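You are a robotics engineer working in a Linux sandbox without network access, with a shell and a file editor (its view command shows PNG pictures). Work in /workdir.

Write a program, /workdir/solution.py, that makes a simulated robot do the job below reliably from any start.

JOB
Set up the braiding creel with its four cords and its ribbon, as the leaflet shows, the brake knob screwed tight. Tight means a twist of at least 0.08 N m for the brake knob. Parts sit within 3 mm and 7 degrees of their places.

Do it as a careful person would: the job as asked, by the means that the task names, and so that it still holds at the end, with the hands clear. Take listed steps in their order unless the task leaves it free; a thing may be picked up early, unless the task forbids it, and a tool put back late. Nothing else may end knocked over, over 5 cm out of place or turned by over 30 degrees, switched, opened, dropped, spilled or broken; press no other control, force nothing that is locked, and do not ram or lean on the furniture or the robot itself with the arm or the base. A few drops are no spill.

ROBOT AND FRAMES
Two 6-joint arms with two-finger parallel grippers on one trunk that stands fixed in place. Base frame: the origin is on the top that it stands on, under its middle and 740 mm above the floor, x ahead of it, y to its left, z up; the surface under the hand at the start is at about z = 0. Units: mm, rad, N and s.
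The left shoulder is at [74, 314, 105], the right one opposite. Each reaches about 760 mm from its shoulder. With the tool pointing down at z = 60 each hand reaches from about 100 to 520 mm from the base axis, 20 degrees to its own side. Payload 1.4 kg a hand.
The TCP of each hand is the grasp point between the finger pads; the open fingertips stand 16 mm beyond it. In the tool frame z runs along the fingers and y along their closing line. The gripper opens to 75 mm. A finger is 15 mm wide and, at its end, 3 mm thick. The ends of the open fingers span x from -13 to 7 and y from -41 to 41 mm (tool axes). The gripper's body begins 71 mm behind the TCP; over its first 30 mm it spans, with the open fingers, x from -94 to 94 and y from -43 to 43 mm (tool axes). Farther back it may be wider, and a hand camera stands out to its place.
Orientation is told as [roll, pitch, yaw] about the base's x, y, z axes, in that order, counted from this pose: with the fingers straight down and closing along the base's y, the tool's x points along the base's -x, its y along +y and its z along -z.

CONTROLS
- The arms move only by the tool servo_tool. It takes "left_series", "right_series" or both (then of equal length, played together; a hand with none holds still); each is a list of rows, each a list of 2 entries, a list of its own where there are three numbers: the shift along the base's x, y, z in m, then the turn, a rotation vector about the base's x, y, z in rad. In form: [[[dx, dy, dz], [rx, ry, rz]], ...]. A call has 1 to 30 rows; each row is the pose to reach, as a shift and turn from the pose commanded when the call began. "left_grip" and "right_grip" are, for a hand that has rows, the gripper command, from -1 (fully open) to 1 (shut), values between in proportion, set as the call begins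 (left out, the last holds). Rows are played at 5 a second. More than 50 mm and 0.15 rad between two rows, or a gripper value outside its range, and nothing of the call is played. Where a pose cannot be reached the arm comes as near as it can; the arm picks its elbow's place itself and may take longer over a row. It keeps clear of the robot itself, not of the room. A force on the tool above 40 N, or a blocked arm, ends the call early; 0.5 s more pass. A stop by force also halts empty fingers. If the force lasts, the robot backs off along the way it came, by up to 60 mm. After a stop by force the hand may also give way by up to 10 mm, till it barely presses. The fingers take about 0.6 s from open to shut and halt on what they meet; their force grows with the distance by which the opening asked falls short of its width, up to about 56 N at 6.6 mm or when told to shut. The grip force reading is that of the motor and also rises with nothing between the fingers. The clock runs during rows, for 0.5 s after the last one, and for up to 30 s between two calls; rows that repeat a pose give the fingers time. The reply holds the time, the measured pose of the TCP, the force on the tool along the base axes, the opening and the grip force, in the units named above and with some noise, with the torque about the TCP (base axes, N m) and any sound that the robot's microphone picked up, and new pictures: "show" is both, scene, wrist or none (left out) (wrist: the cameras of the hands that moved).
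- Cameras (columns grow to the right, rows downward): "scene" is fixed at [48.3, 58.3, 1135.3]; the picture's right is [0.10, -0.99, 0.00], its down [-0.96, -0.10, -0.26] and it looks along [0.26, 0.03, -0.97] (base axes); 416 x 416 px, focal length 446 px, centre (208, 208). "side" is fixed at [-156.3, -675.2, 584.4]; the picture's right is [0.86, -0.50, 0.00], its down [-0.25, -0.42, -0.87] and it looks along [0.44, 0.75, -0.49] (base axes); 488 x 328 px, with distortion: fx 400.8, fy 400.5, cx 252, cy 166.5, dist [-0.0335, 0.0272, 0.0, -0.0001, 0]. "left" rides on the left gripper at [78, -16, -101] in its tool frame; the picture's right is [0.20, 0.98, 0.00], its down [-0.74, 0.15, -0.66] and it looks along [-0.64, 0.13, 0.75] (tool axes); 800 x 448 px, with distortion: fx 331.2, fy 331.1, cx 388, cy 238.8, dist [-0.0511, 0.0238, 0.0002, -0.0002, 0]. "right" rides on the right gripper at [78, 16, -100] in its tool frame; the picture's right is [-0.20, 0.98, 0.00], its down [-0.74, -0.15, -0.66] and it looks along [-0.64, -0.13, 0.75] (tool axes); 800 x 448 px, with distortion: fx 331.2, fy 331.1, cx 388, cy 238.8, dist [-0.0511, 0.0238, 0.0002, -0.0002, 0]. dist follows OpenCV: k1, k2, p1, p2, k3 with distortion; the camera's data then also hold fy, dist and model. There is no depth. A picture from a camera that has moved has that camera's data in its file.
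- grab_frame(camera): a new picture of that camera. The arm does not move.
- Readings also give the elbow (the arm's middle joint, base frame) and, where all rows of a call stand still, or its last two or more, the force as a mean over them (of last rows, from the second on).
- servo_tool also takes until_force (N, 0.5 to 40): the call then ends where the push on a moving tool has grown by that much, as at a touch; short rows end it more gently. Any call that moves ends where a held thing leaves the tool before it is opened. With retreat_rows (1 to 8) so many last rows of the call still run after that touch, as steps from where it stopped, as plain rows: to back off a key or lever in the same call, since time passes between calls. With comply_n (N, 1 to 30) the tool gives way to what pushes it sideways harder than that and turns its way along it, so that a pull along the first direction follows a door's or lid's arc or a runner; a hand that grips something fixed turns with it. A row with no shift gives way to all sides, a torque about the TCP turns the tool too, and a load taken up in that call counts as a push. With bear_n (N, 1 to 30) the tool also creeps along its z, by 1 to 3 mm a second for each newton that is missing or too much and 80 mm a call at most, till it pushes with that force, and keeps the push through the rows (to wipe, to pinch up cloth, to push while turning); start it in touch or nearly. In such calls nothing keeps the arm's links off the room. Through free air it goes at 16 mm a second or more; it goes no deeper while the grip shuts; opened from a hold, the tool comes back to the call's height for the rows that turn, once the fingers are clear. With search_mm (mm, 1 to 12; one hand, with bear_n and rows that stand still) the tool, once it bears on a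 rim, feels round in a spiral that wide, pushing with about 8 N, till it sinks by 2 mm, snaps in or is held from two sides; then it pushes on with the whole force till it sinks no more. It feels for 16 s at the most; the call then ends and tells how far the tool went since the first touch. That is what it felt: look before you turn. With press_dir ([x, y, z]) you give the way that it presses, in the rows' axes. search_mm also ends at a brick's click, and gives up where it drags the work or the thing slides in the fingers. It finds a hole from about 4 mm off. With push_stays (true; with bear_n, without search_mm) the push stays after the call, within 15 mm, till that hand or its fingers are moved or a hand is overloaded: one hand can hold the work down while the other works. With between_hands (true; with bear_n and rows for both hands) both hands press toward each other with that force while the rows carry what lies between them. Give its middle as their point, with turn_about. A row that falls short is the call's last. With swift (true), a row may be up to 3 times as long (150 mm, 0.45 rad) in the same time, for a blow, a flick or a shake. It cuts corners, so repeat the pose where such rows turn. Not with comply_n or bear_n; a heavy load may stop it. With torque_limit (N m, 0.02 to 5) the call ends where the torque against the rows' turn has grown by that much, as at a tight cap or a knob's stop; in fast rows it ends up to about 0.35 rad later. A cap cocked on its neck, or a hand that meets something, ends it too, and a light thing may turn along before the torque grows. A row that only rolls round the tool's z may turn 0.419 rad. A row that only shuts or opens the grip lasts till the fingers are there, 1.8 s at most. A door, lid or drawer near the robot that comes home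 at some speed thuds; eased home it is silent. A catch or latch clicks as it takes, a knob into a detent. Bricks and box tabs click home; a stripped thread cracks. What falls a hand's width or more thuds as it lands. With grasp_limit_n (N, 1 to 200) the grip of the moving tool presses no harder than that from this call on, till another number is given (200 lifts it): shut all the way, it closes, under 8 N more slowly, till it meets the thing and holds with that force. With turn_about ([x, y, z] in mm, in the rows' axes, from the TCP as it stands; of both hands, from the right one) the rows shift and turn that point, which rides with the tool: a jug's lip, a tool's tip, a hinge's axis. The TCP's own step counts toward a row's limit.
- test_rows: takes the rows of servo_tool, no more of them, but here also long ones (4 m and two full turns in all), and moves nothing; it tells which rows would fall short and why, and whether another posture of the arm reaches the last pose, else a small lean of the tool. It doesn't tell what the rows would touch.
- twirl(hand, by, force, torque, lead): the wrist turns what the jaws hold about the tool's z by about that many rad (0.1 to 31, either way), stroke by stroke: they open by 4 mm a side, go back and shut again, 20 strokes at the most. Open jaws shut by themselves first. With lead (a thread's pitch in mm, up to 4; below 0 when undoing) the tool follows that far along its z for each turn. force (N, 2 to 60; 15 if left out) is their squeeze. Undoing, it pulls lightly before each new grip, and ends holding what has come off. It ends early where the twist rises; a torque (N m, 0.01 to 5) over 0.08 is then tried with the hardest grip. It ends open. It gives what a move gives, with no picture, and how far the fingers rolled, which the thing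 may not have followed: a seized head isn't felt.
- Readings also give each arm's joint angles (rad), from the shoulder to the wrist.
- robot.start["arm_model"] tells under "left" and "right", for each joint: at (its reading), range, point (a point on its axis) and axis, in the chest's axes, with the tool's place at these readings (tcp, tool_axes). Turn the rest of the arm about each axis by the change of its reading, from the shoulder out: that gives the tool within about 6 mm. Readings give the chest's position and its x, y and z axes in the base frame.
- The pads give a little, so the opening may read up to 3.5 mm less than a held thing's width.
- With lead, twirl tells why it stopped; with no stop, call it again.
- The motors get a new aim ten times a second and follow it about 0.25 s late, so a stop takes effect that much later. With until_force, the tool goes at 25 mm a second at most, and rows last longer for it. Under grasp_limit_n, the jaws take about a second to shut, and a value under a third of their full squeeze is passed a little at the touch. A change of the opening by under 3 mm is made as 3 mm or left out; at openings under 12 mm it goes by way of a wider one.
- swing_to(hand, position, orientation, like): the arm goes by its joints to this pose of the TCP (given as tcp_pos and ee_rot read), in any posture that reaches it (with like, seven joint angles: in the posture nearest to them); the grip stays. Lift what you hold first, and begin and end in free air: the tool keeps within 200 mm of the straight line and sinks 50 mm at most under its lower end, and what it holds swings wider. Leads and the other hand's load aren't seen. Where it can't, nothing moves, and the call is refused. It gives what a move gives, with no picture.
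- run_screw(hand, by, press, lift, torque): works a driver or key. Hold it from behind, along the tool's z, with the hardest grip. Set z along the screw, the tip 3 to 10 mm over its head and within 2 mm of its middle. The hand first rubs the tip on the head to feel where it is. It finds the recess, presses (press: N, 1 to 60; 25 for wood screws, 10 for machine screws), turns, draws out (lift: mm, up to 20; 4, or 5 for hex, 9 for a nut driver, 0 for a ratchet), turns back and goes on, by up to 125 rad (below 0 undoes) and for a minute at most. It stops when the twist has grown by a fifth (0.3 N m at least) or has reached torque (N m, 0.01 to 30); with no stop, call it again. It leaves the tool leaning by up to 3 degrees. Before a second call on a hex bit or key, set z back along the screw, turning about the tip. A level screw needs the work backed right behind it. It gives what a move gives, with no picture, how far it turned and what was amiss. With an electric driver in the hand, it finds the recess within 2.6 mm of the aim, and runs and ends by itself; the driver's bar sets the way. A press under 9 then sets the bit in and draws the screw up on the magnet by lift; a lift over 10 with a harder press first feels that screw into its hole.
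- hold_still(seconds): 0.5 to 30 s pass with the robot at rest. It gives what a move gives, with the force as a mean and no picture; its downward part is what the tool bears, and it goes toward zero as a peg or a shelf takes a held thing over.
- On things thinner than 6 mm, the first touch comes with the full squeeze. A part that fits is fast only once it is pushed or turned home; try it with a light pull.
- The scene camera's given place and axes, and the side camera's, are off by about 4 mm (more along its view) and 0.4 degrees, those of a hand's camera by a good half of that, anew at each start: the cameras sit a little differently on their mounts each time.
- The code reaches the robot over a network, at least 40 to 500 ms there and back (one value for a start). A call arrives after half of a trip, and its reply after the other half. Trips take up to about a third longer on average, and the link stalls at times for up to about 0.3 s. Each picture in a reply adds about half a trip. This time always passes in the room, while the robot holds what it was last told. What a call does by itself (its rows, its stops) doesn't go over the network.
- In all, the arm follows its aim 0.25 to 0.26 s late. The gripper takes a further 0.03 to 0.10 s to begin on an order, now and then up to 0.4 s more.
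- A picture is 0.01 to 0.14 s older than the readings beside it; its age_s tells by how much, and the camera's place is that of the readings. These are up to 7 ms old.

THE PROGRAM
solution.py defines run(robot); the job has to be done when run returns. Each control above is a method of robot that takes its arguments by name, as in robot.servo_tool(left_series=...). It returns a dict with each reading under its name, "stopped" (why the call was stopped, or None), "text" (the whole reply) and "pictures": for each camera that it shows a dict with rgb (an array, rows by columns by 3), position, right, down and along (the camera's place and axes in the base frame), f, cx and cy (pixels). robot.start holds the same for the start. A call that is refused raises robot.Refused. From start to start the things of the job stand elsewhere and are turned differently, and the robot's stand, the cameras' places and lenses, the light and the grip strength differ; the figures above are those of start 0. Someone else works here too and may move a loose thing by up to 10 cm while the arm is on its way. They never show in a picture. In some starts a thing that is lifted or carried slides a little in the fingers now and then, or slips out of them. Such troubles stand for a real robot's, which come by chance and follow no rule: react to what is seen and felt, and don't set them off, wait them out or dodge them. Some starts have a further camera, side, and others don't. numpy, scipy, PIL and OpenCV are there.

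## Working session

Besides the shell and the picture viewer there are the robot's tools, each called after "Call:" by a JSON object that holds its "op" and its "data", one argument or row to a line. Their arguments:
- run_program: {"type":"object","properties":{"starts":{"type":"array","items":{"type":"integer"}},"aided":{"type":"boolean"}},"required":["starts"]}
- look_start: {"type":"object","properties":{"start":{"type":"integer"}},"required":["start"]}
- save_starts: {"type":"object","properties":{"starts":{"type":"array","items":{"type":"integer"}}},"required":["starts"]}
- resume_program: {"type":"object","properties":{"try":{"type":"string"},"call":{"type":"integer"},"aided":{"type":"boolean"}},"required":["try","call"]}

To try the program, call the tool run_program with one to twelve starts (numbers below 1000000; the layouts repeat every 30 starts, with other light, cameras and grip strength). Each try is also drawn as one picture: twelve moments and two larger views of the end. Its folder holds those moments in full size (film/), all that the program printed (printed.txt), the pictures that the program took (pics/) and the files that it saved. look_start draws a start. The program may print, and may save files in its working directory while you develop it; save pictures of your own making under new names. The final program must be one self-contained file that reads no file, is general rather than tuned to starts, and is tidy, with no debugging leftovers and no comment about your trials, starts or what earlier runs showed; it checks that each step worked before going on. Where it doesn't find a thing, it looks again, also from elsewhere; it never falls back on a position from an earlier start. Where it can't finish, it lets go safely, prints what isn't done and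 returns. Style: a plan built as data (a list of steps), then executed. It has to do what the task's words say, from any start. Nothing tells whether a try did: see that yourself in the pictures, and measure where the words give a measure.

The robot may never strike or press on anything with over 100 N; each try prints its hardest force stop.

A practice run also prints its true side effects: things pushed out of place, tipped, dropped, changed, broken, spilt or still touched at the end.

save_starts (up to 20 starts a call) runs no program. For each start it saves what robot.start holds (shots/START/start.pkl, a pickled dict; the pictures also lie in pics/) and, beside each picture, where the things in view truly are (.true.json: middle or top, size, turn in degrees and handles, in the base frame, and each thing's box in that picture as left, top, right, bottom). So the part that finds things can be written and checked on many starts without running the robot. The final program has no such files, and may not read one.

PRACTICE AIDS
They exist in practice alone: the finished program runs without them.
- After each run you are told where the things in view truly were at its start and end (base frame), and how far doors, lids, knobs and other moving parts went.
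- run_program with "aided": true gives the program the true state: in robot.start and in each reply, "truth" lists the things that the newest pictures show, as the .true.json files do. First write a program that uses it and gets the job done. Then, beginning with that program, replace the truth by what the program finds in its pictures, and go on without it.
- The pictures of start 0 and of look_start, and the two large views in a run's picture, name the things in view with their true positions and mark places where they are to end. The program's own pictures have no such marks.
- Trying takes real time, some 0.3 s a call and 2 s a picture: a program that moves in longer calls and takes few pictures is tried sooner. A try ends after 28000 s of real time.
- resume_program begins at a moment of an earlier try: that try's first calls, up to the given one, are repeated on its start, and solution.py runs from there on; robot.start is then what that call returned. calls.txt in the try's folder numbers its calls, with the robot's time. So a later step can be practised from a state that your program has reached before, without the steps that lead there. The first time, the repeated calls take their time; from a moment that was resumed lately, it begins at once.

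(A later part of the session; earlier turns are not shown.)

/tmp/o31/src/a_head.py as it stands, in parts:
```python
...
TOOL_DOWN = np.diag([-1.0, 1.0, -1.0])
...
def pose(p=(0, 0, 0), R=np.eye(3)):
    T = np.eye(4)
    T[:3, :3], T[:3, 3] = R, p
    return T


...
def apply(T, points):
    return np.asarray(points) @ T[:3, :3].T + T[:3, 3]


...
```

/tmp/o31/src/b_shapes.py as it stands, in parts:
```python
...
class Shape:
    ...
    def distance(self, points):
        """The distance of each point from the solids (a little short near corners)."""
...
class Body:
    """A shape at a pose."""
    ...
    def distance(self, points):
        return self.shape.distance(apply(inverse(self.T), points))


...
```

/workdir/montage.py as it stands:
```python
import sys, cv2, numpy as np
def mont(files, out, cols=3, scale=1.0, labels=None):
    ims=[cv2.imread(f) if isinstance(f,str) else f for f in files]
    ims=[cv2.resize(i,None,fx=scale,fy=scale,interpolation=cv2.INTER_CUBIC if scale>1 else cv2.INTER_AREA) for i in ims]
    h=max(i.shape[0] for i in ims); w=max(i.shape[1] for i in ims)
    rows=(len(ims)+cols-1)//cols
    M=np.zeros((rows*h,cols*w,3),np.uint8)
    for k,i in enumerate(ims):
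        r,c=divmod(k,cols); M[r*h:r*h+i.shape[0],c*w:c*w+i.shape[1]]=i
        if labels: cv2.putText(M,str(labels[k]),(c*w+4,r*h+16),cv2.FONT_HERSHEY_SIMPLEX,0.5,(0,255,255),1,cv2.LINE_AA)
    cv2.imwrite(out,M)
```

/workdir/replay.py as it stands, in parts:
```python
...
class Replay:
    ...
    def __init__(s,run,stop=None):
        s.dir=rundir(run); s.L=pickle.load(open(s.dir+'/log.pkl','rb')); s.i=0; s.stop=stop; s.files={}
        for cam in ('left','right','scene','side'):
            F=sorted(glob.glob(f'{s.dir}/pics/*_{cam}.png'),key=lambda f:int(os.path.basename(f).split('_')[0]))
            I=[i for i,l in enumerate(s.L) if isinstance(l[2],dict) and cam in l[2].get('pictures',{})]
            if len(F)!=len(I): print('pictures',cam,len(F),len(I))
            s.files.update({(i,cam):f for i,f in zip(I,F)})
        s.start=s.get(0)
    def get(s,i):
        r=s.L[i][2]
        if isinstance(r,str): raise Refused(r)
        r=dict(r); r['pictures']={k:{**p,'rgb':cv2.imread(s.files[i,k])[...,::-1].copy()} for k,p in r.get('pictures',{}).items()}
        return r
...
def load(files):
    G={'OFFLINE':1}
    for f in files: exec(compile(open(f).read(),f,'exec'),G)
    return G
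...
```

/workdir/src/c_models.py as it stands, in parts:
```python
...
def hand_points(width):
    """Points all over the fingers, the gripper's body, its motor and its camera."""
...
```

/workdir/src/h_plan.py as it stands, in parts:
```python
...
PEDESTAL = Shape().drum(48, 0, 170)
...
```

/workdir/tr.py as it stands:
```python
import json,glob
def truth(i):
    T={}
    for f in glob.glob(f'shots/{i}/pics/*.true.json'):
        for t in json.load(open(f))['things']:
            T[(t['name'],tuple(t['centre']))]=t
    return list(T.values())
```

View /workdir/runs/044_start173/film.png

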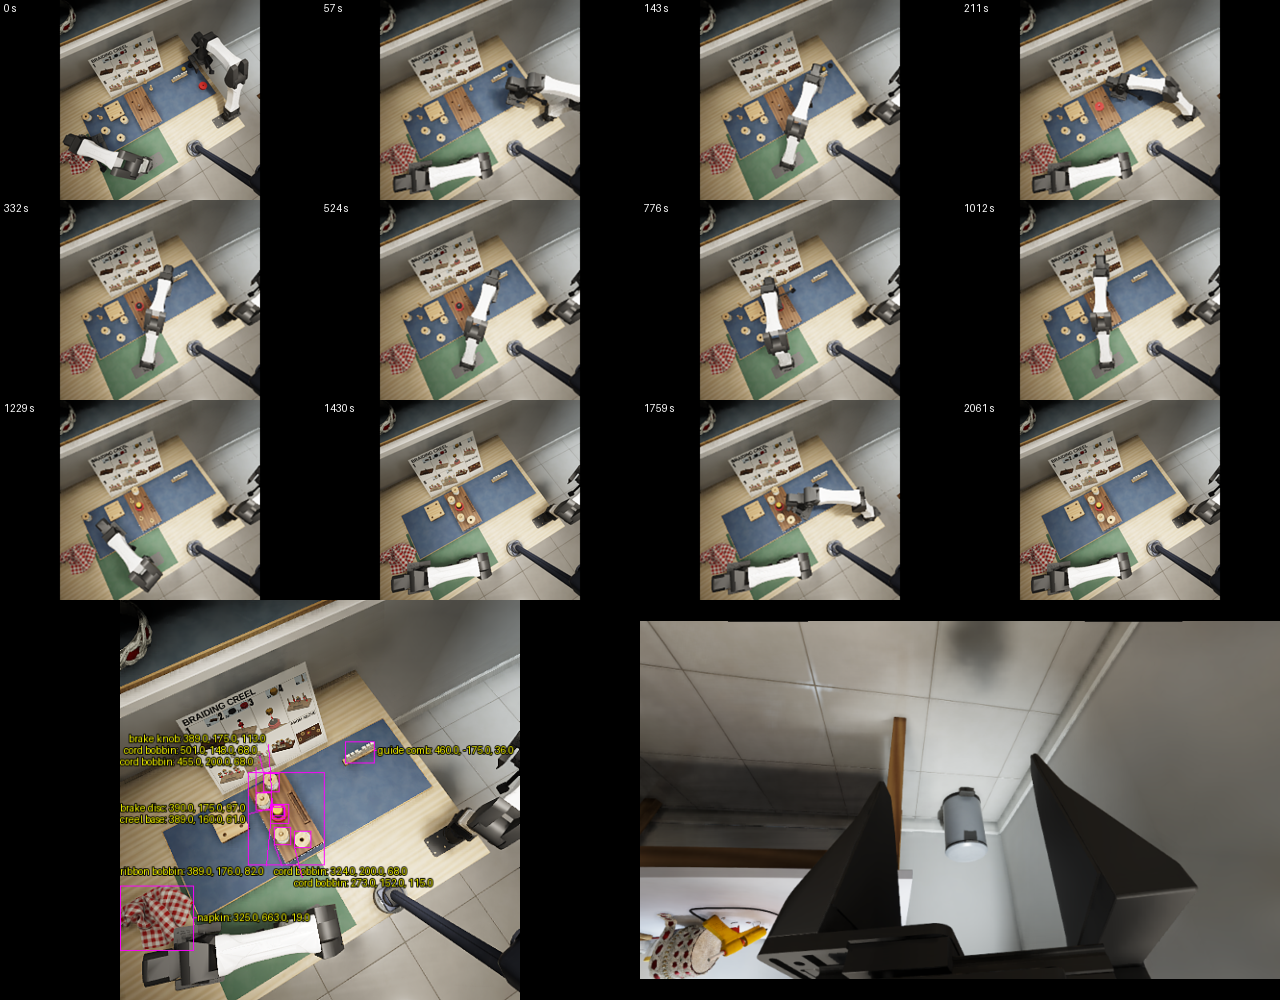

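```bash
cd /workdir && cat > raw.py <<'EOF'
# usage: raw.py RUN n1,n2 [k] [cols] [cx cy] : the plain pictures of those calls, turned upright
import sys
from replay import *
R=Replay(sys.argv[1]); k=float(sys.argv[3]) if len(sys.argv)>3 else 1; ims=[]
cx,cy=(int(sys.argv[5]),int(sys.argv[6])) if len(sys.argv)>6 else (388,250)
for n in map(int,sys.argv[2].split(',')):
    for cam,p in R.get(n)['pictures'].items():
        im=p['rgb'][...,::-1]; h,w=im.shape[:2]
        if k>1: im=cv2.resize(im[max(int(cy-h/k/2),0):int(cy+h/k/2),max(int(cx-w/k/2),0):int(cx+w/k/2)],None,fx=k,fy=k,interpolation=cv2.INTER_CUBIC)
        im=np.ascontiguousarray(im[::-1,::-1]); cv2.putText(im,str(n),(4,16),0,.5,(0,255,255),1); ims.append(im)
mont(ims,'v/a.png',int(sys.argv[4]) if len(sys.argv)>4 else 2)
EOF
python raw.py 044_start173 609,617,619,621 1 2; python - <<'EOF'
import pickle
L=pickle.load(open('/workdir/runs/044_start173/log.pkl','rb'))
for n in (583,592,603,609,617,621,800):
    for t in L[n][2].get('truth') or []:
        if t['name']=='cord bobbin' and t['centre'][0]<300 or (t['name']=='creel spindle' and t['centre'][0]<300): print(n,{k:v for k,v in t.items() if k!='box'})
EOF
```

```text
583 {'name': 'creel spindle', 'centre': [278.0, 149.0, 59.0], 'size': [24.0, 24.0, 84.0], 'yaw': -91.0, 'tilt': 0, 'foot_top_z': [17.0, 101.0]}
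592 {'name': 'creel spindle', 'centre': [278.0, 149.0, 59.0], 'size': [24.0, 24.0, 84.0], 'yaw': -91.0, 'tilt': 0, 'foot_top_z': [17.0, 101.0]}
592 {'name': 'cord bobbin', 'centre': [264.0, 393.0, 53.0], 'size': [44.0, 44.0, 50.0], 'yaw': 53.0, 'tilt': 1, 'foot_top_z': [28.0, 79.0]}
603 {'name': 'creel spindle', 'centre': [278.0, 149.0, 59.0], 'size': [24.0, 24.0, 84.0], 'yaw': -91.0, 'tilt': 0, 'foot_top_z': [17.0, 101.0]}
603 {'name': 'cord bobbin', 'centre': [265.0, 395.0, 34.0], 'size': [44.0, 44.0, 50.0], 'yaw': 53.0, 'tilt': 0, 'foot_top_z': [9.0, 59.0]}
609 {'name': 'creel spindle', 'centre': [278.0, 149.0, 59.0], 'size': [24.0, 24.0, 84.0], 'yaw': -91.0, 'tilt': 0, 'foot_top_z': [17.0, 101.0]}
609 {'name': 'cord bobbin', 'centre': [278.0, 149.0, 132.0], 'size': [44.0, 44.0, 50.0], 'yaw': -22.0, 'tilt': 0, 'foot_top_z': [107.0, 158.0]}
617 {'name': 'creel spindle', 'centre': [278.0, 148.0, 59.0], 'size': [24.0, 24.0, 84.0], 'yaw': -88.0, 'tilt': 0, 'foot_top_z': [17.0, 101.0]}
617 {'name': 'cord bobbin', 'centre': [273.0, 152.0, 115.0], 'size': [44.0, 44.0, 50.0], 'yaw': -15.0, 'tilt': 18, 'foot_top_z': [82.0, 148.0]}
621 {'name': 'creel spindle', 'centre': [278.0, 148.0, 59.0], 'size': [24.0, 24.0, 84.0], 'yaw': -88.0, 'tilt': 0, 'foot_top_z': [17.0, 101.0]}
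621 {'name': 'cord bobbin', 'centre': [273.0, 152.0, 115.0], 'size': [44.0, 44.0, 50.0], 'yaw': -15.0, 'tilt': 18, 'foot_top_z': [82.0, 148.0]}
800 {'name': 'creel spindle', 'centre': [278.0, 148.0, 59.0], 'size': [24.0, 24.0, 84.0], 'yaw': -88.0, 'tilt': 0, 'foot_top_z': [17.0, 101.0]}
800 {'name': 'cord bobbin', 'centre': [273.0, 152.0, 115.0], 'size': [44.0, 44.0, 50.0], 'yaw': -15.0, 'tilt': 18, 'foot_top_z': [82.0, 148.0]}
```

View /workdir/v/a.png

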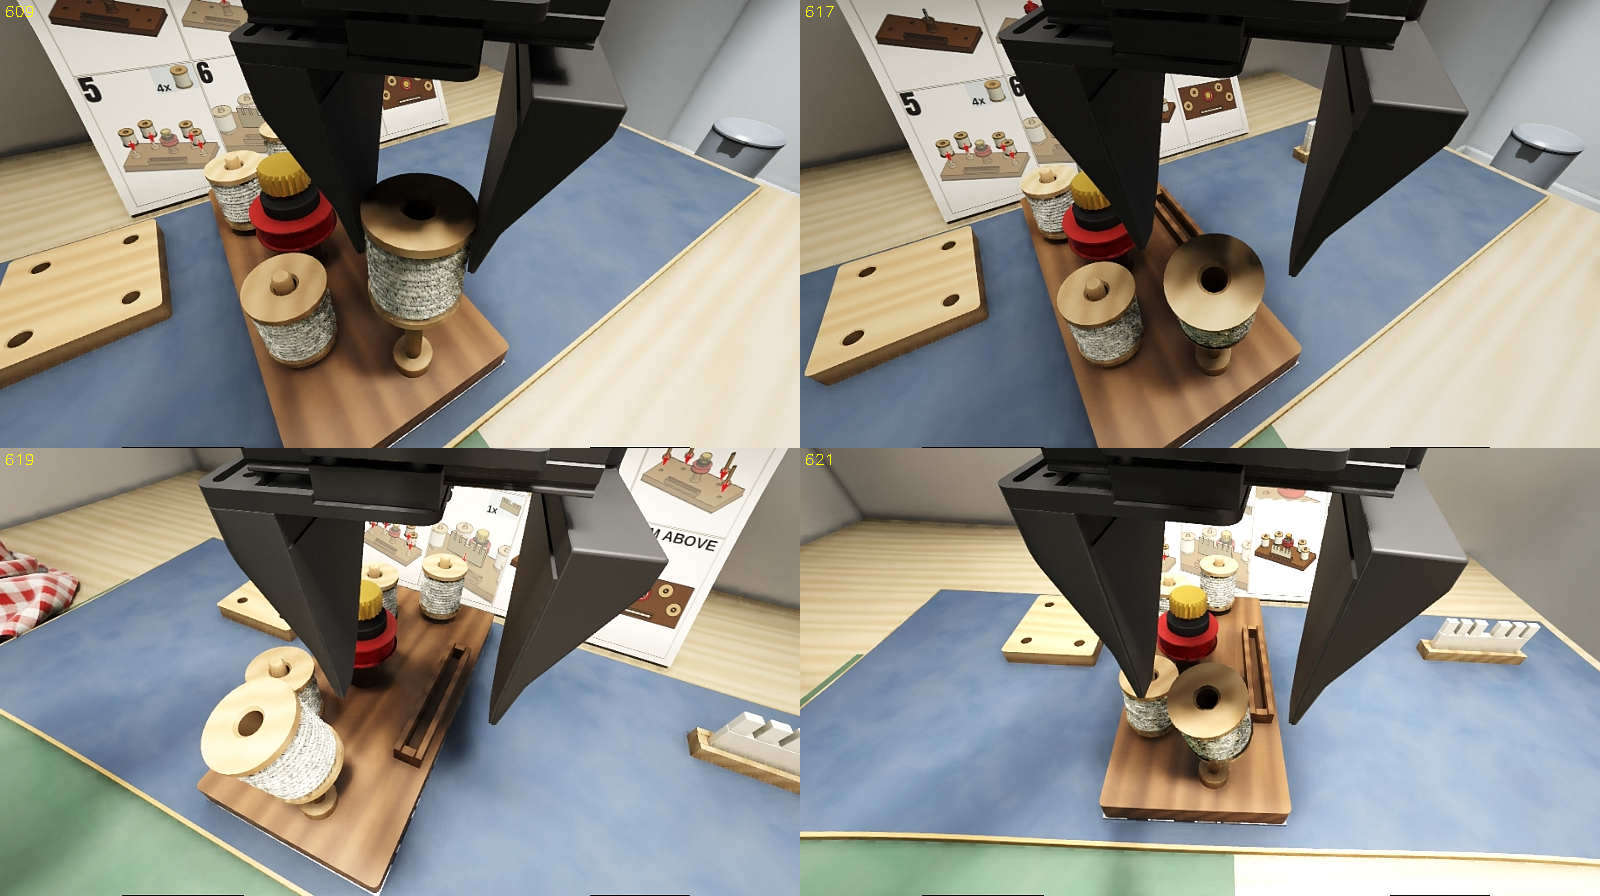

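```bash
cd /workdir && cat > t57.py <<'EOF'
import re,glob,pickle,numpy as np
from scipy.spatial.transform import Rotation
np.set_printoptions(precision=1,suppress=True,linewidth=170)
num=lambda s:np.array([float(x) for x in re.findall(r'-?\d+\.?\d*(?:e-?\d+)?',s)])
rows=[]
for d in sorted(glob.glob('runs/03[2-9]_*')+glob.glob('runs/04*')+glob.glob('runs/028*')):
    try: lines=open(d+'/dev.txt').read().split('\n'); L=pickle.load(open(d+'/log.pkl','rb'))
    except Exception as e: continue
    for i,l in enumerate(lines):
        if l.startswith('=====') and l.endswith('s') and 'seat' in l: side='left' if ' L t' in l else 'right'; 
        if l.startswith('=== entered') and 'miss' in lines[i-1] and 'inject [0. 0. 0.]' in l and ('calls 9' in l or 'calls 10' in l):
            kind=re.search(r'#\d+ (.*) calls',l).group(1); n=int(re.search(r'#(\d+)',l).group(1))
            if kind in('comb','brake knob'): continue
            R=Rotation.from_euler('xyz',L[n][2][side+'_ee_rot']).as_matrix()@np.diag([-1,1,-1.]); c=R[:2,1]/np.linalg.norm(R[:2,1]); lv=np.array([c[1],-c[0]]); F=np.array([lv,c])
            ms=lambda k:num(re.search(r'miss \[(.*?)\]',lines[k]).group(1))[:3]
            reg=[x for x in lines[i-8:i] if 'regard' in x][-1]; m=re.search(r'err \[(.*?)\]',reg); err=num(m.group(1)) if m else np.zeros(3)
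            after=[]
            for k in range(i+1,i+8):
                if 'miss' not in lines[k]: break
                after.append(ms(k))
            if not after: continue
            rows.append((d[5:],n,kind,F@(ms(i-2)[:2]-err[:2]),F@ms(i-1)[:2],ms(i-1)[2],[np.r_[F@a[:2],a[2]] for a in after]))
for kind in ('ribbon bobbin','brake disc','spindle','cord bobbin'):
    r=[x for x in rows if x[2]==kind]; off=np.array([x[3] for x in r]); dr=np.array([x[4] for x in r])
    print(kind,len(r),'true offset mean/sd',off.mean(0),off.std(0),'entering miss mean/sd',dr.mean(0),dr.std(0),'corr %.2f %.2f'%tuple(np.corrcoef(off[:,j],dr[:,j])[0,1] for j in(0,1)))
    for x in r:
        if np.abs(x[4]).max()>1.7 or max(a[2] for a in x[6])>(5 if kind!='spindle' else 9): print('   ',x[0],x[1],'off',x[3],'drift',x[4],'%.1f'%x[5],*x[6])
EOF
python t57.py
```

```text
ribbon bobbin 18 true offset mean/sd [ 0.1 -0. ] [1.  0.9] entering miss mean/sd [ 0.1 -0.2] [0.6 0.5] corr -0.38 -0.09
brake disc 19 true offset mean/sd [0.3 0.1] [0.7 0.6] entering miss mean/sd [0.1 0.3] [0.5 0.4] corr -0.04 0.12
spindle 77 true offset mean/sd [-0.   0.1] [0.8 0.7] entering miss mean/sd [0.  0.1] [0.4 0.4] corr -0.37 -0.10
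cord bobbin 67 true offset mean/sd [-0.3  0.2] [0.7 0.6] entering miss mean/sd [-0.1 -0. ] [0.7 0.5] corr 0.12 -0.13
    035_start134 382 off [-0.  -0.1] drift [-1.8 -1. ] -0.2 [-0.3 -0.6 -0.7] [-0.7  0.6 -0.6] [-0.9 -0.6 -0.9] [-0.6  0.2 -1. ] [-0.  -0.8  0.8]
    035_start140 386 off [-1.3  0. ] drift [-2.7 -0.5] -3.2 [-1.5 -0.9 -2.2] [-0.4  0.2 -2.2] [ 0.1 -0.6 -0.9] [0.9 0.3 0.8] [1.5 0.4 1.4]
    044_start171 401 off [-1.6  0.1] drift [ 0.2 -0.3] -0.6 [-1.3 -0.4 -2.4] [0.8 0.2 2.1] [ 0.1 -0.1 -1.2] [1.6 0.4 7.3] [0.1 0.6 0.5]
    044_start173 612 off [-1.5  0.3] drift [-3.1 -0.2] 0.4 [-5.4 -0.1  7.7] [-0.3  0.   0.2]
```

```bash
cd /workdir && grep -l "robot's body" runs/0[2-4]*/dev.txt; grep -h "robot's body" runs/0[2-4]*/dev.txt | cut -c1-200; python - <<'EOF'
from dev import *
import glob
for d in sorted(glob.glob('runs/0[1-4]*')):
    try: L=pickle.load(open(d+'/log.pkl','rb'))
    except: continue
    for i,l in enumerate(L):
        if isinstance(l[2],dict) and ("robot's body" in l[2].get('text','') or 'itself' in l[2].get('text','') or 'other arm' in l[2].get('text','')) and l[0]=='servo_tool':
            r=l[2]; s='left' if 'left_series' in l[1] else 'right'; print(d,i,s,r[s+'_joint angles'],r[s+'_tcp_pos'],r[s+'_ee_rot'],r[s+'_elbow'],r[s+'_width'])
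EOF
python raw.py 044_start176 556 1 1; ls runs/044_start176/film
```

```text
runs/028_start47/dev.txt
runs/030_start67/dev.txt
runs/030_start80/dev.txt
runs/031_start104/dev.txt
runs/044_start176/dev.txt
  #473 servo_tool: left hand out of reach, approached as far as the arm can: row 4 (row 4: the arm would meet the robot's body; short by 4.0 mm and 0.0 rad) None
  #474 servo_tool: left hand out of reach, approached as far as the arm can: row 3 (row 3: the arm would meet the robot's body; short by 6.0 mm and 0.0 rad) None
  #341 servo_tool: left hand out of reach, approached as far as the arm can: row 2 (row 2: the arm would meet the robot's body; short by 3.0 mm and 0.017 rad) None
  #363 servo_tool: left hand out of reach, approached as far as the arm can: row 2 (row 2: the arm would meet the robot's body; short by 4.0 mm and 0.0 rad) None
  #365 servo_tool: left hand out of reach, approached as far as the arm can: row 1 (row 1: the arm would meet the robot's body; short by 11.0 mm and 0.017 rad) None
  #366 servo_tool: left hand out of reach, approached as far as the arm can: row 1 (row 1: the arm would meet the robot's body; short by 12.0 mm and 0.035 rad) None
  #375 servo_tool: left hand out of reach, approached as far as the arm can: row 2 (row 2: the arm would meet the robot's body; short by 11.0 mm and 0.035 rad) None
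  #376 servo_tool: left hand out of reach, approached as far as the arm can: row 1 (row 1: the arm would meet the robot's body; short by 11.0 mm and 0.07 rad) None
  #377 servo_tool: left hand out of reach, approached as far as the arm can: row 1 (row 1: the arm would meet the robot's body; short by 6.0 mm and 0.07 rad) None
  #378 servo_tool: left hand out of reach, approached as far as the arm can: row 1 (row 1: the arm would meet the robot's body; short by 12.0 mm and 0.035 rad) None
  #386 servo_tool: left hand out of reach, approached as far as the arm can: row 6 (row 6: the arm would meet the robot's body; short by 5.0 mm and 0.0 rad) None
  #437 servo_tool: left hand out of reach, approached as far as the arm can: row 3 (row 3: the arm would meet the robot's body; short by 15.0 mm and 0.122 rad) None
  #439 servo_tool: left hand out of reach, approached as far as the arm can: row 7 (row 7: the arm would meet the robot's body; short by 3.0 mm and 0.017 rad) None
  #440 servo_tool: left hand out of reach, approached as far as the arm can: row 10 (row 10: the arm would meet the robot's body; short by 4.0 mm and 0.017 rad) None
  #443 servo_tool: left hand out of reach, approached as far as the arm can: row 12 (row 12: the arm would meet the robot's body; short by 3.0 mm and 0.035 rad) None
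  #444 servo_tool: left hand out of reach, approached as far as the arm can: row 17 (row 17: the arm would meet the robot's body; short by 4.0 mm and 0.017 rad) None
  #447 servo_tool: left hand out of reach, approached as far as the arm can: row 1 (row 1: the arm would meet the robot's body; short by 6.0 mm and 0.052 rad) None
  #448 servo_tool: left hand out of reach, approached as far as the arm can: row 1 (row 1: the arm would meet the robot's body; short by 13.0 mm and 0.07 rad) None
  #449 servo_tool: left hand out of reach, approached as far as the arm can: row 1 (row 1: the arm would meet the robot's body; short by 10.0 mm and 0.052 rad) None
  #450 servo_tool: left hand out of reach, approached as far as the arm can: row 1 (row 1: the arm would meet the robot's body; short by 9.0 mm and 0.087 rad) None
  #467 servo_tool: left hand out of reach, approached as far as the arm can: row 3 (row 3: the arm would meet the robot's body; short by 7.0 mm and 0.035 rad) None
  #502 servo_tool: right hand out of reach, approached as far as the arm can: row 9 (row 9: the arm would meet the robot's body; short by 7.0 mm and 0.035 rad) None
  #558 servo_tool: left hand out of reach, approached as far as the arm can: row 24 (row 24: the arm would meet the robot's body; short by 1.0 mm and 0.07 rad) None
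  #616 servo_tool: left hand out of reach, approached as far as the arm can: row 24 (row 24: the arm would meet the robot's body; short by 1.0 mm and 0.052 rad) None
runs/019_start0 177 left [-0.29, -0.552, 0.0, 2.515, 0.73, 1.58, 0.124] [248.9, 352.3, 56.1] [-0.051, -0.447, 0.428] [-53.0, 265.9, 330.0] 59.8
runs/028_start47 473 left [1.632, 0.037, 0.0, 2.435, 1.096, 2.512, -0.967] [206.5, 143.5, 94.5] [0.145, 0.998, -2.739] [58.0, 270.0, 369.0] 42.5
runs/028_start47 474 left [1.632, 0.038, 0.0, 2.443, 1.084, 2.513, -0.967] [206.7, 144.4, 92.6] [0.148, 0.996, -2.735] [58.0, 270.0, 369.0] 42.5
runs/030_start67 341 left [1.588, 0.147, 0.0, 2.431, 1.182, 2.66, -0.89] [220.6, 149.5, 108.8] [0.01, 1.184, -2.853] [59.0, 241.1, 366.1] 8.5
runs/030_start67 363 left [1.595, 0.15, 0.0, 2.435, 1.201, 2.67, -0.852] [219.7, 151.3, 111.1] [0.047, 1.199, -2.819] [58.8, 240.9, 366.1] 8.5
runs/030_start67 365 left [1.6, 0.182, 0.0, 2.473, 1.171, 2.684, -0.848] [219.6, 157.1, 103.4] [-0.045, 1.222, -2.918] [58.1, 231.9, 364.9] 8.5
runs/030_start67 366 left [1.6, 0.182, 0.0, 2.475, 1.171, 2.686, -0.848] [219.6, 157.1, 103.4] [-0.045, 1.223, -2.918] [58.1, 231.9, 364.9] 8.5
runs/030_start67 375 left [1.6, 0.183, 0.0, 2.496, 1.157, 2.704, -0.841] [220.4, 160.0, 102.6] [-0.038, 1.237, -2.92] [58.0, 231.9, 365.0] 8.5
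runs/030_start67 376 left [1.6, 0.183, 0.0, 2.494, 1.157, 2.704, -0.841] [220.3, 159.9, 102.6] [-0.04, 1.237, -2.922] [58.0, 231.9, 365.0] 8.5
runs/030_start67 377 left [1.6, 0.183, 0.0, 2.494, 1.159, 2.702, -0.841] [220.3, 159.9, 102.6] [-0.04, 1.237, -2.924] [58.0, 231.9, 365.0] 8.5
runs/030_start67 378 left [1.602, 0.183, 0.0, 2.494, 1.159, 2.702, -0.841] [220.2, 159.9, 102.6] [-0.042, 1.237, -2.924] [58.0, 231.9, 365.0] 8.5
runs/030_start67 386 left [1.588, 0.164, 0.0, 2.484, 1.14, 2.691, -0.866] [222.0, 157.8, 102.5] [0.019, 1.216, -2.853] [59.1, 236.9, 364.9] 8.5
runs/030_start67 450 right [0.585, 0.506, 0.0, 0.927, 1.489, 1.646, 0.738] [386.9, -62.8, 185.4] [0.094, -0.213, -0.173] [183.9, -218.1, 336.0] 73.8
runs/030_start80 437 left [1.602, 0.216, 0.0, 2.171, 1.265, 2.615, -0.869] [214.2, 94.5, 127.1] [0.255, 1.1, -2.613] [58.3, 222.9, 363.1] 8.5
runs/030_start80 439 left [1.606, 0.195, 0.0, 2.182, 1.255, 2.613, -0.866] [213.4, 96.4, 128.4] [0.293, 1.088, -2.579] [56.9, 228.9, 364.0] 8.5
runs/030_start80 440 left [1.609, 0.187, 0.0, 2.187, 1.244, 2.613, -0.859] [212.6, 96.1, 128.2] [0.33, 1.077, -2.548] [57.1, 230.9, 364.0] 8.5
runs/030_start80 443 left [1.611, 0.176, 0.0, 2.194, 1.222, 2.609, -0.859] [212.0, 96.3, 127.1] [0.37, 1.06, -2.511] [57.1, 234.0, 365.0] 8.5
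runs/030_start80 444 left [1.613, 0.166, 0.0, 2.22, 1.178, 2.609, -0.857] [212.0, 97.8, 121.7] [0.415, 1.042, -2.475] [57.3, 236.0, 365.1] 8.5
runs/030_start80 447 left [1.616, 0.18, 0.0, 2.203, 1.199, 2.611, -0.817] [210.5, 96.2, 123.0] [0.456, 1.035, -2.424] [56.9, 233.0, 364.9] 8.5
runs/030_start80 448 left [1.616, 0.18, 0.0, 2.203, 1.199, 2.611, -0.817] [210.5, 96.2, 123.0] [0.456, 1.035, -2.424] [56.9, 233.0, 364.9] 8.5
runs/030_start80 449 left [1.616, 0.18, 0.0, 2.203, 1.199, 2.611, -0.817] [210.4, 96.2, 123.0] [0.456, 1.035, -2.424] [56.9, 233.0, 364.9] 8.5
runs/030_start80 450 left [1.616, 0.18, 0.0, 2.203, 1.199, 2.611, -0.817] [210.4, 96.2, 123.0] [0.456, 1.035, -2.426] [56.9, 233.0, 364.9] 8.5
runs/030_start80 467 left [1.607, 0.162, 0.0, 2.246, 1.182, 2.621, -0.908] [214.6, 102.7, 121.3] [0.302, 1.084, -2.595] [57.9, 237.0, 366.0] 8.5
runs/031_start104 502 right [-1.199, -1.175, 0.0, 1.775, 1.468, 1.541, 0.058] [86.9, -349.1, 289.8] [0.133, -1.068, -1.318] [-21.0, -91.9, 207.1] 24.1
runs/044_start176 558 left [-0.927, -0.258, 0.0, 2.342, 1.29, 1.009, -0.864] [177.0, 355.4, 72.4] [-0.555, -0.25, 0.201] [31.9, 261.8, 360.0] 43.0
runs/044_start176 616 left [-0.937, -0.23, 0.0, 2.339, 1.279, 0.997, -0.853] [179.3, 356.9, 70.7] [-0.576, -0.239, 0.229] [36.2, 267.0, 362.1] 42.8
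00_0s.png
01_43s.png
02_113s.png
03_168s.png
04_237s.png
05_351s.png
06_557s.png
07_769s.png
08_999s.png
09_1122s.png
10_1294s.png
11_1405s.png
```

```bash
cd /workdir && cat > t58.py <<'EOF'
from dev import *
out=[]
for d in sorted(glob.glob('runs/0[3-4]*')+glob.glob('runs/028*')):
    try: L=pickle.load(open(d+'/log.pkl','rb'))
    except: continue
    best={}
    for i,l in enumerate(L):
        r=l[2]
        if not isinstance(r,dict) or l[0]!='servo_tool': continue
        s='left' if 'left_series' in l[1] else 'right'; sg=1 if s=='left' else -1
        T=pose(r[s+'_tcp_pos'],Rotation.from_euler('xyz',r[s+'_ee_rot']).as_matrix()@TOOL_DOWN)
        m=L[0][2]['arm_model'][s]; p0=np.array(m['point'][0])*(1,1,0)
        P=apply(T,hand_points(round(r[s+'_width']))); dist=Body(PEDESTAL,pose(p0)).distance(P); k=dist.argmin(); bad="robot's body" in r['text']
        if dist[k]<best.get(bad,(50,))[0]: best[bad]=(dist[k].round(),d[5:],i,s,bad,hand_points(round(r[s+'_width']))[k].round(),(P[k]-p0).round(),np.array(r[s+'_joint angles']).round(2))
    out+=best.values()
for o in sorted(out,key=lambda o:o[0])[:14]: print(*o)
print(L[0][2]['arm_model']['left']['point'])
EOF
python t58.py
```

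```text
-2.0 044_start176 619 left False [102. -36. -88.] [ -2.  46. 137.] [-0.93 -0.23  0.    2.34  1.28  1.   -0.84]
-1.0 044_start176 616 left True [102. -36. -88.] [ -3.  47. 137.] [-0.94 -0.23  0.    2.34  1.28  1.   -0.85]
4.0 031_start110 430 left False [ 102.   36. -125.] [ 38. -35. 162.] [-0.08 -0.4   0.    2.42  1.    1.62  0.51]
8.0 028_start37 199 right False [102.  36. -88.] [ 32. -46.  75.] [-0.17 -0.65  0.    2.59  0.9   1.16 -0.79]
12.0 030_start93 522 left False [ 102.   18. -125.] [ 60.   2. 159.] [ 0.11 -0.29  0.    2.36  0.93  1.59  0.07]
18.0 028_start39 354 left False [ 102.   18. -125.] [ 66.  -8. 127.] [ 0.19 -0.45  0.    2.46  0.7   1.58  0.09]
18.0 035_start140 424 left False [ 102.   36. -125.] [ 26. -60. 167.] [ 0.42 -0.36  0.    2.37  1.    1.61  0.55]
19.0 031_start103 43 right False [  7. -51. -27.] [ 58. -19. 184.] [-0.42 -0.8   0.    2.12  1.46  1.55  0.83]
19.0 035_start124 739 left False [  7. -49. -21.] [ 50. -37. 182.] [ 0.63 -0.81  0.    2.1   1.48  1.57 -0.76]
19.0 043_start156 163 right False [  7. -49. -21.] [ 62.  17. 180.] [ 0.52 -0.81  0.    2.12  1.47  1.61  0.62]
20.0 035_start123 529 left False [ 102.  -36. -125.] [ 63.  27. 165.] [ 0.15 -0.3   0.    2.34  0.98  1.51 -0.5 ]
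22.0 043_start150 485 left False [  7. -49. -21.] [ 43. -48. 186.] [ 0.78 -0.8   0.    2.09  1.48  1.54 -0.78]
23.0 031_start104 497 left False [102.  36. -88.] [ 57. -44. 157.] [ 0.88 -0.29  0.    2.21  1.08  1.53  0.12]
23.0 035_start134 50 right False [  7. -60. -57.] [54. 46. 76.] [ 0.84 -0.61  0.    2.61  1.07  2.09  1.57]
[[60.0, 300.0, -40.9], [74.9, 313.4, 0.0], [74.9, 313.4, 0.0], [93.7, 330.3, 262.8], [280.9, 498.7, 248.5], [309.7, 524.6, 174.1], [279.8, 498.2, 139.3]]
```

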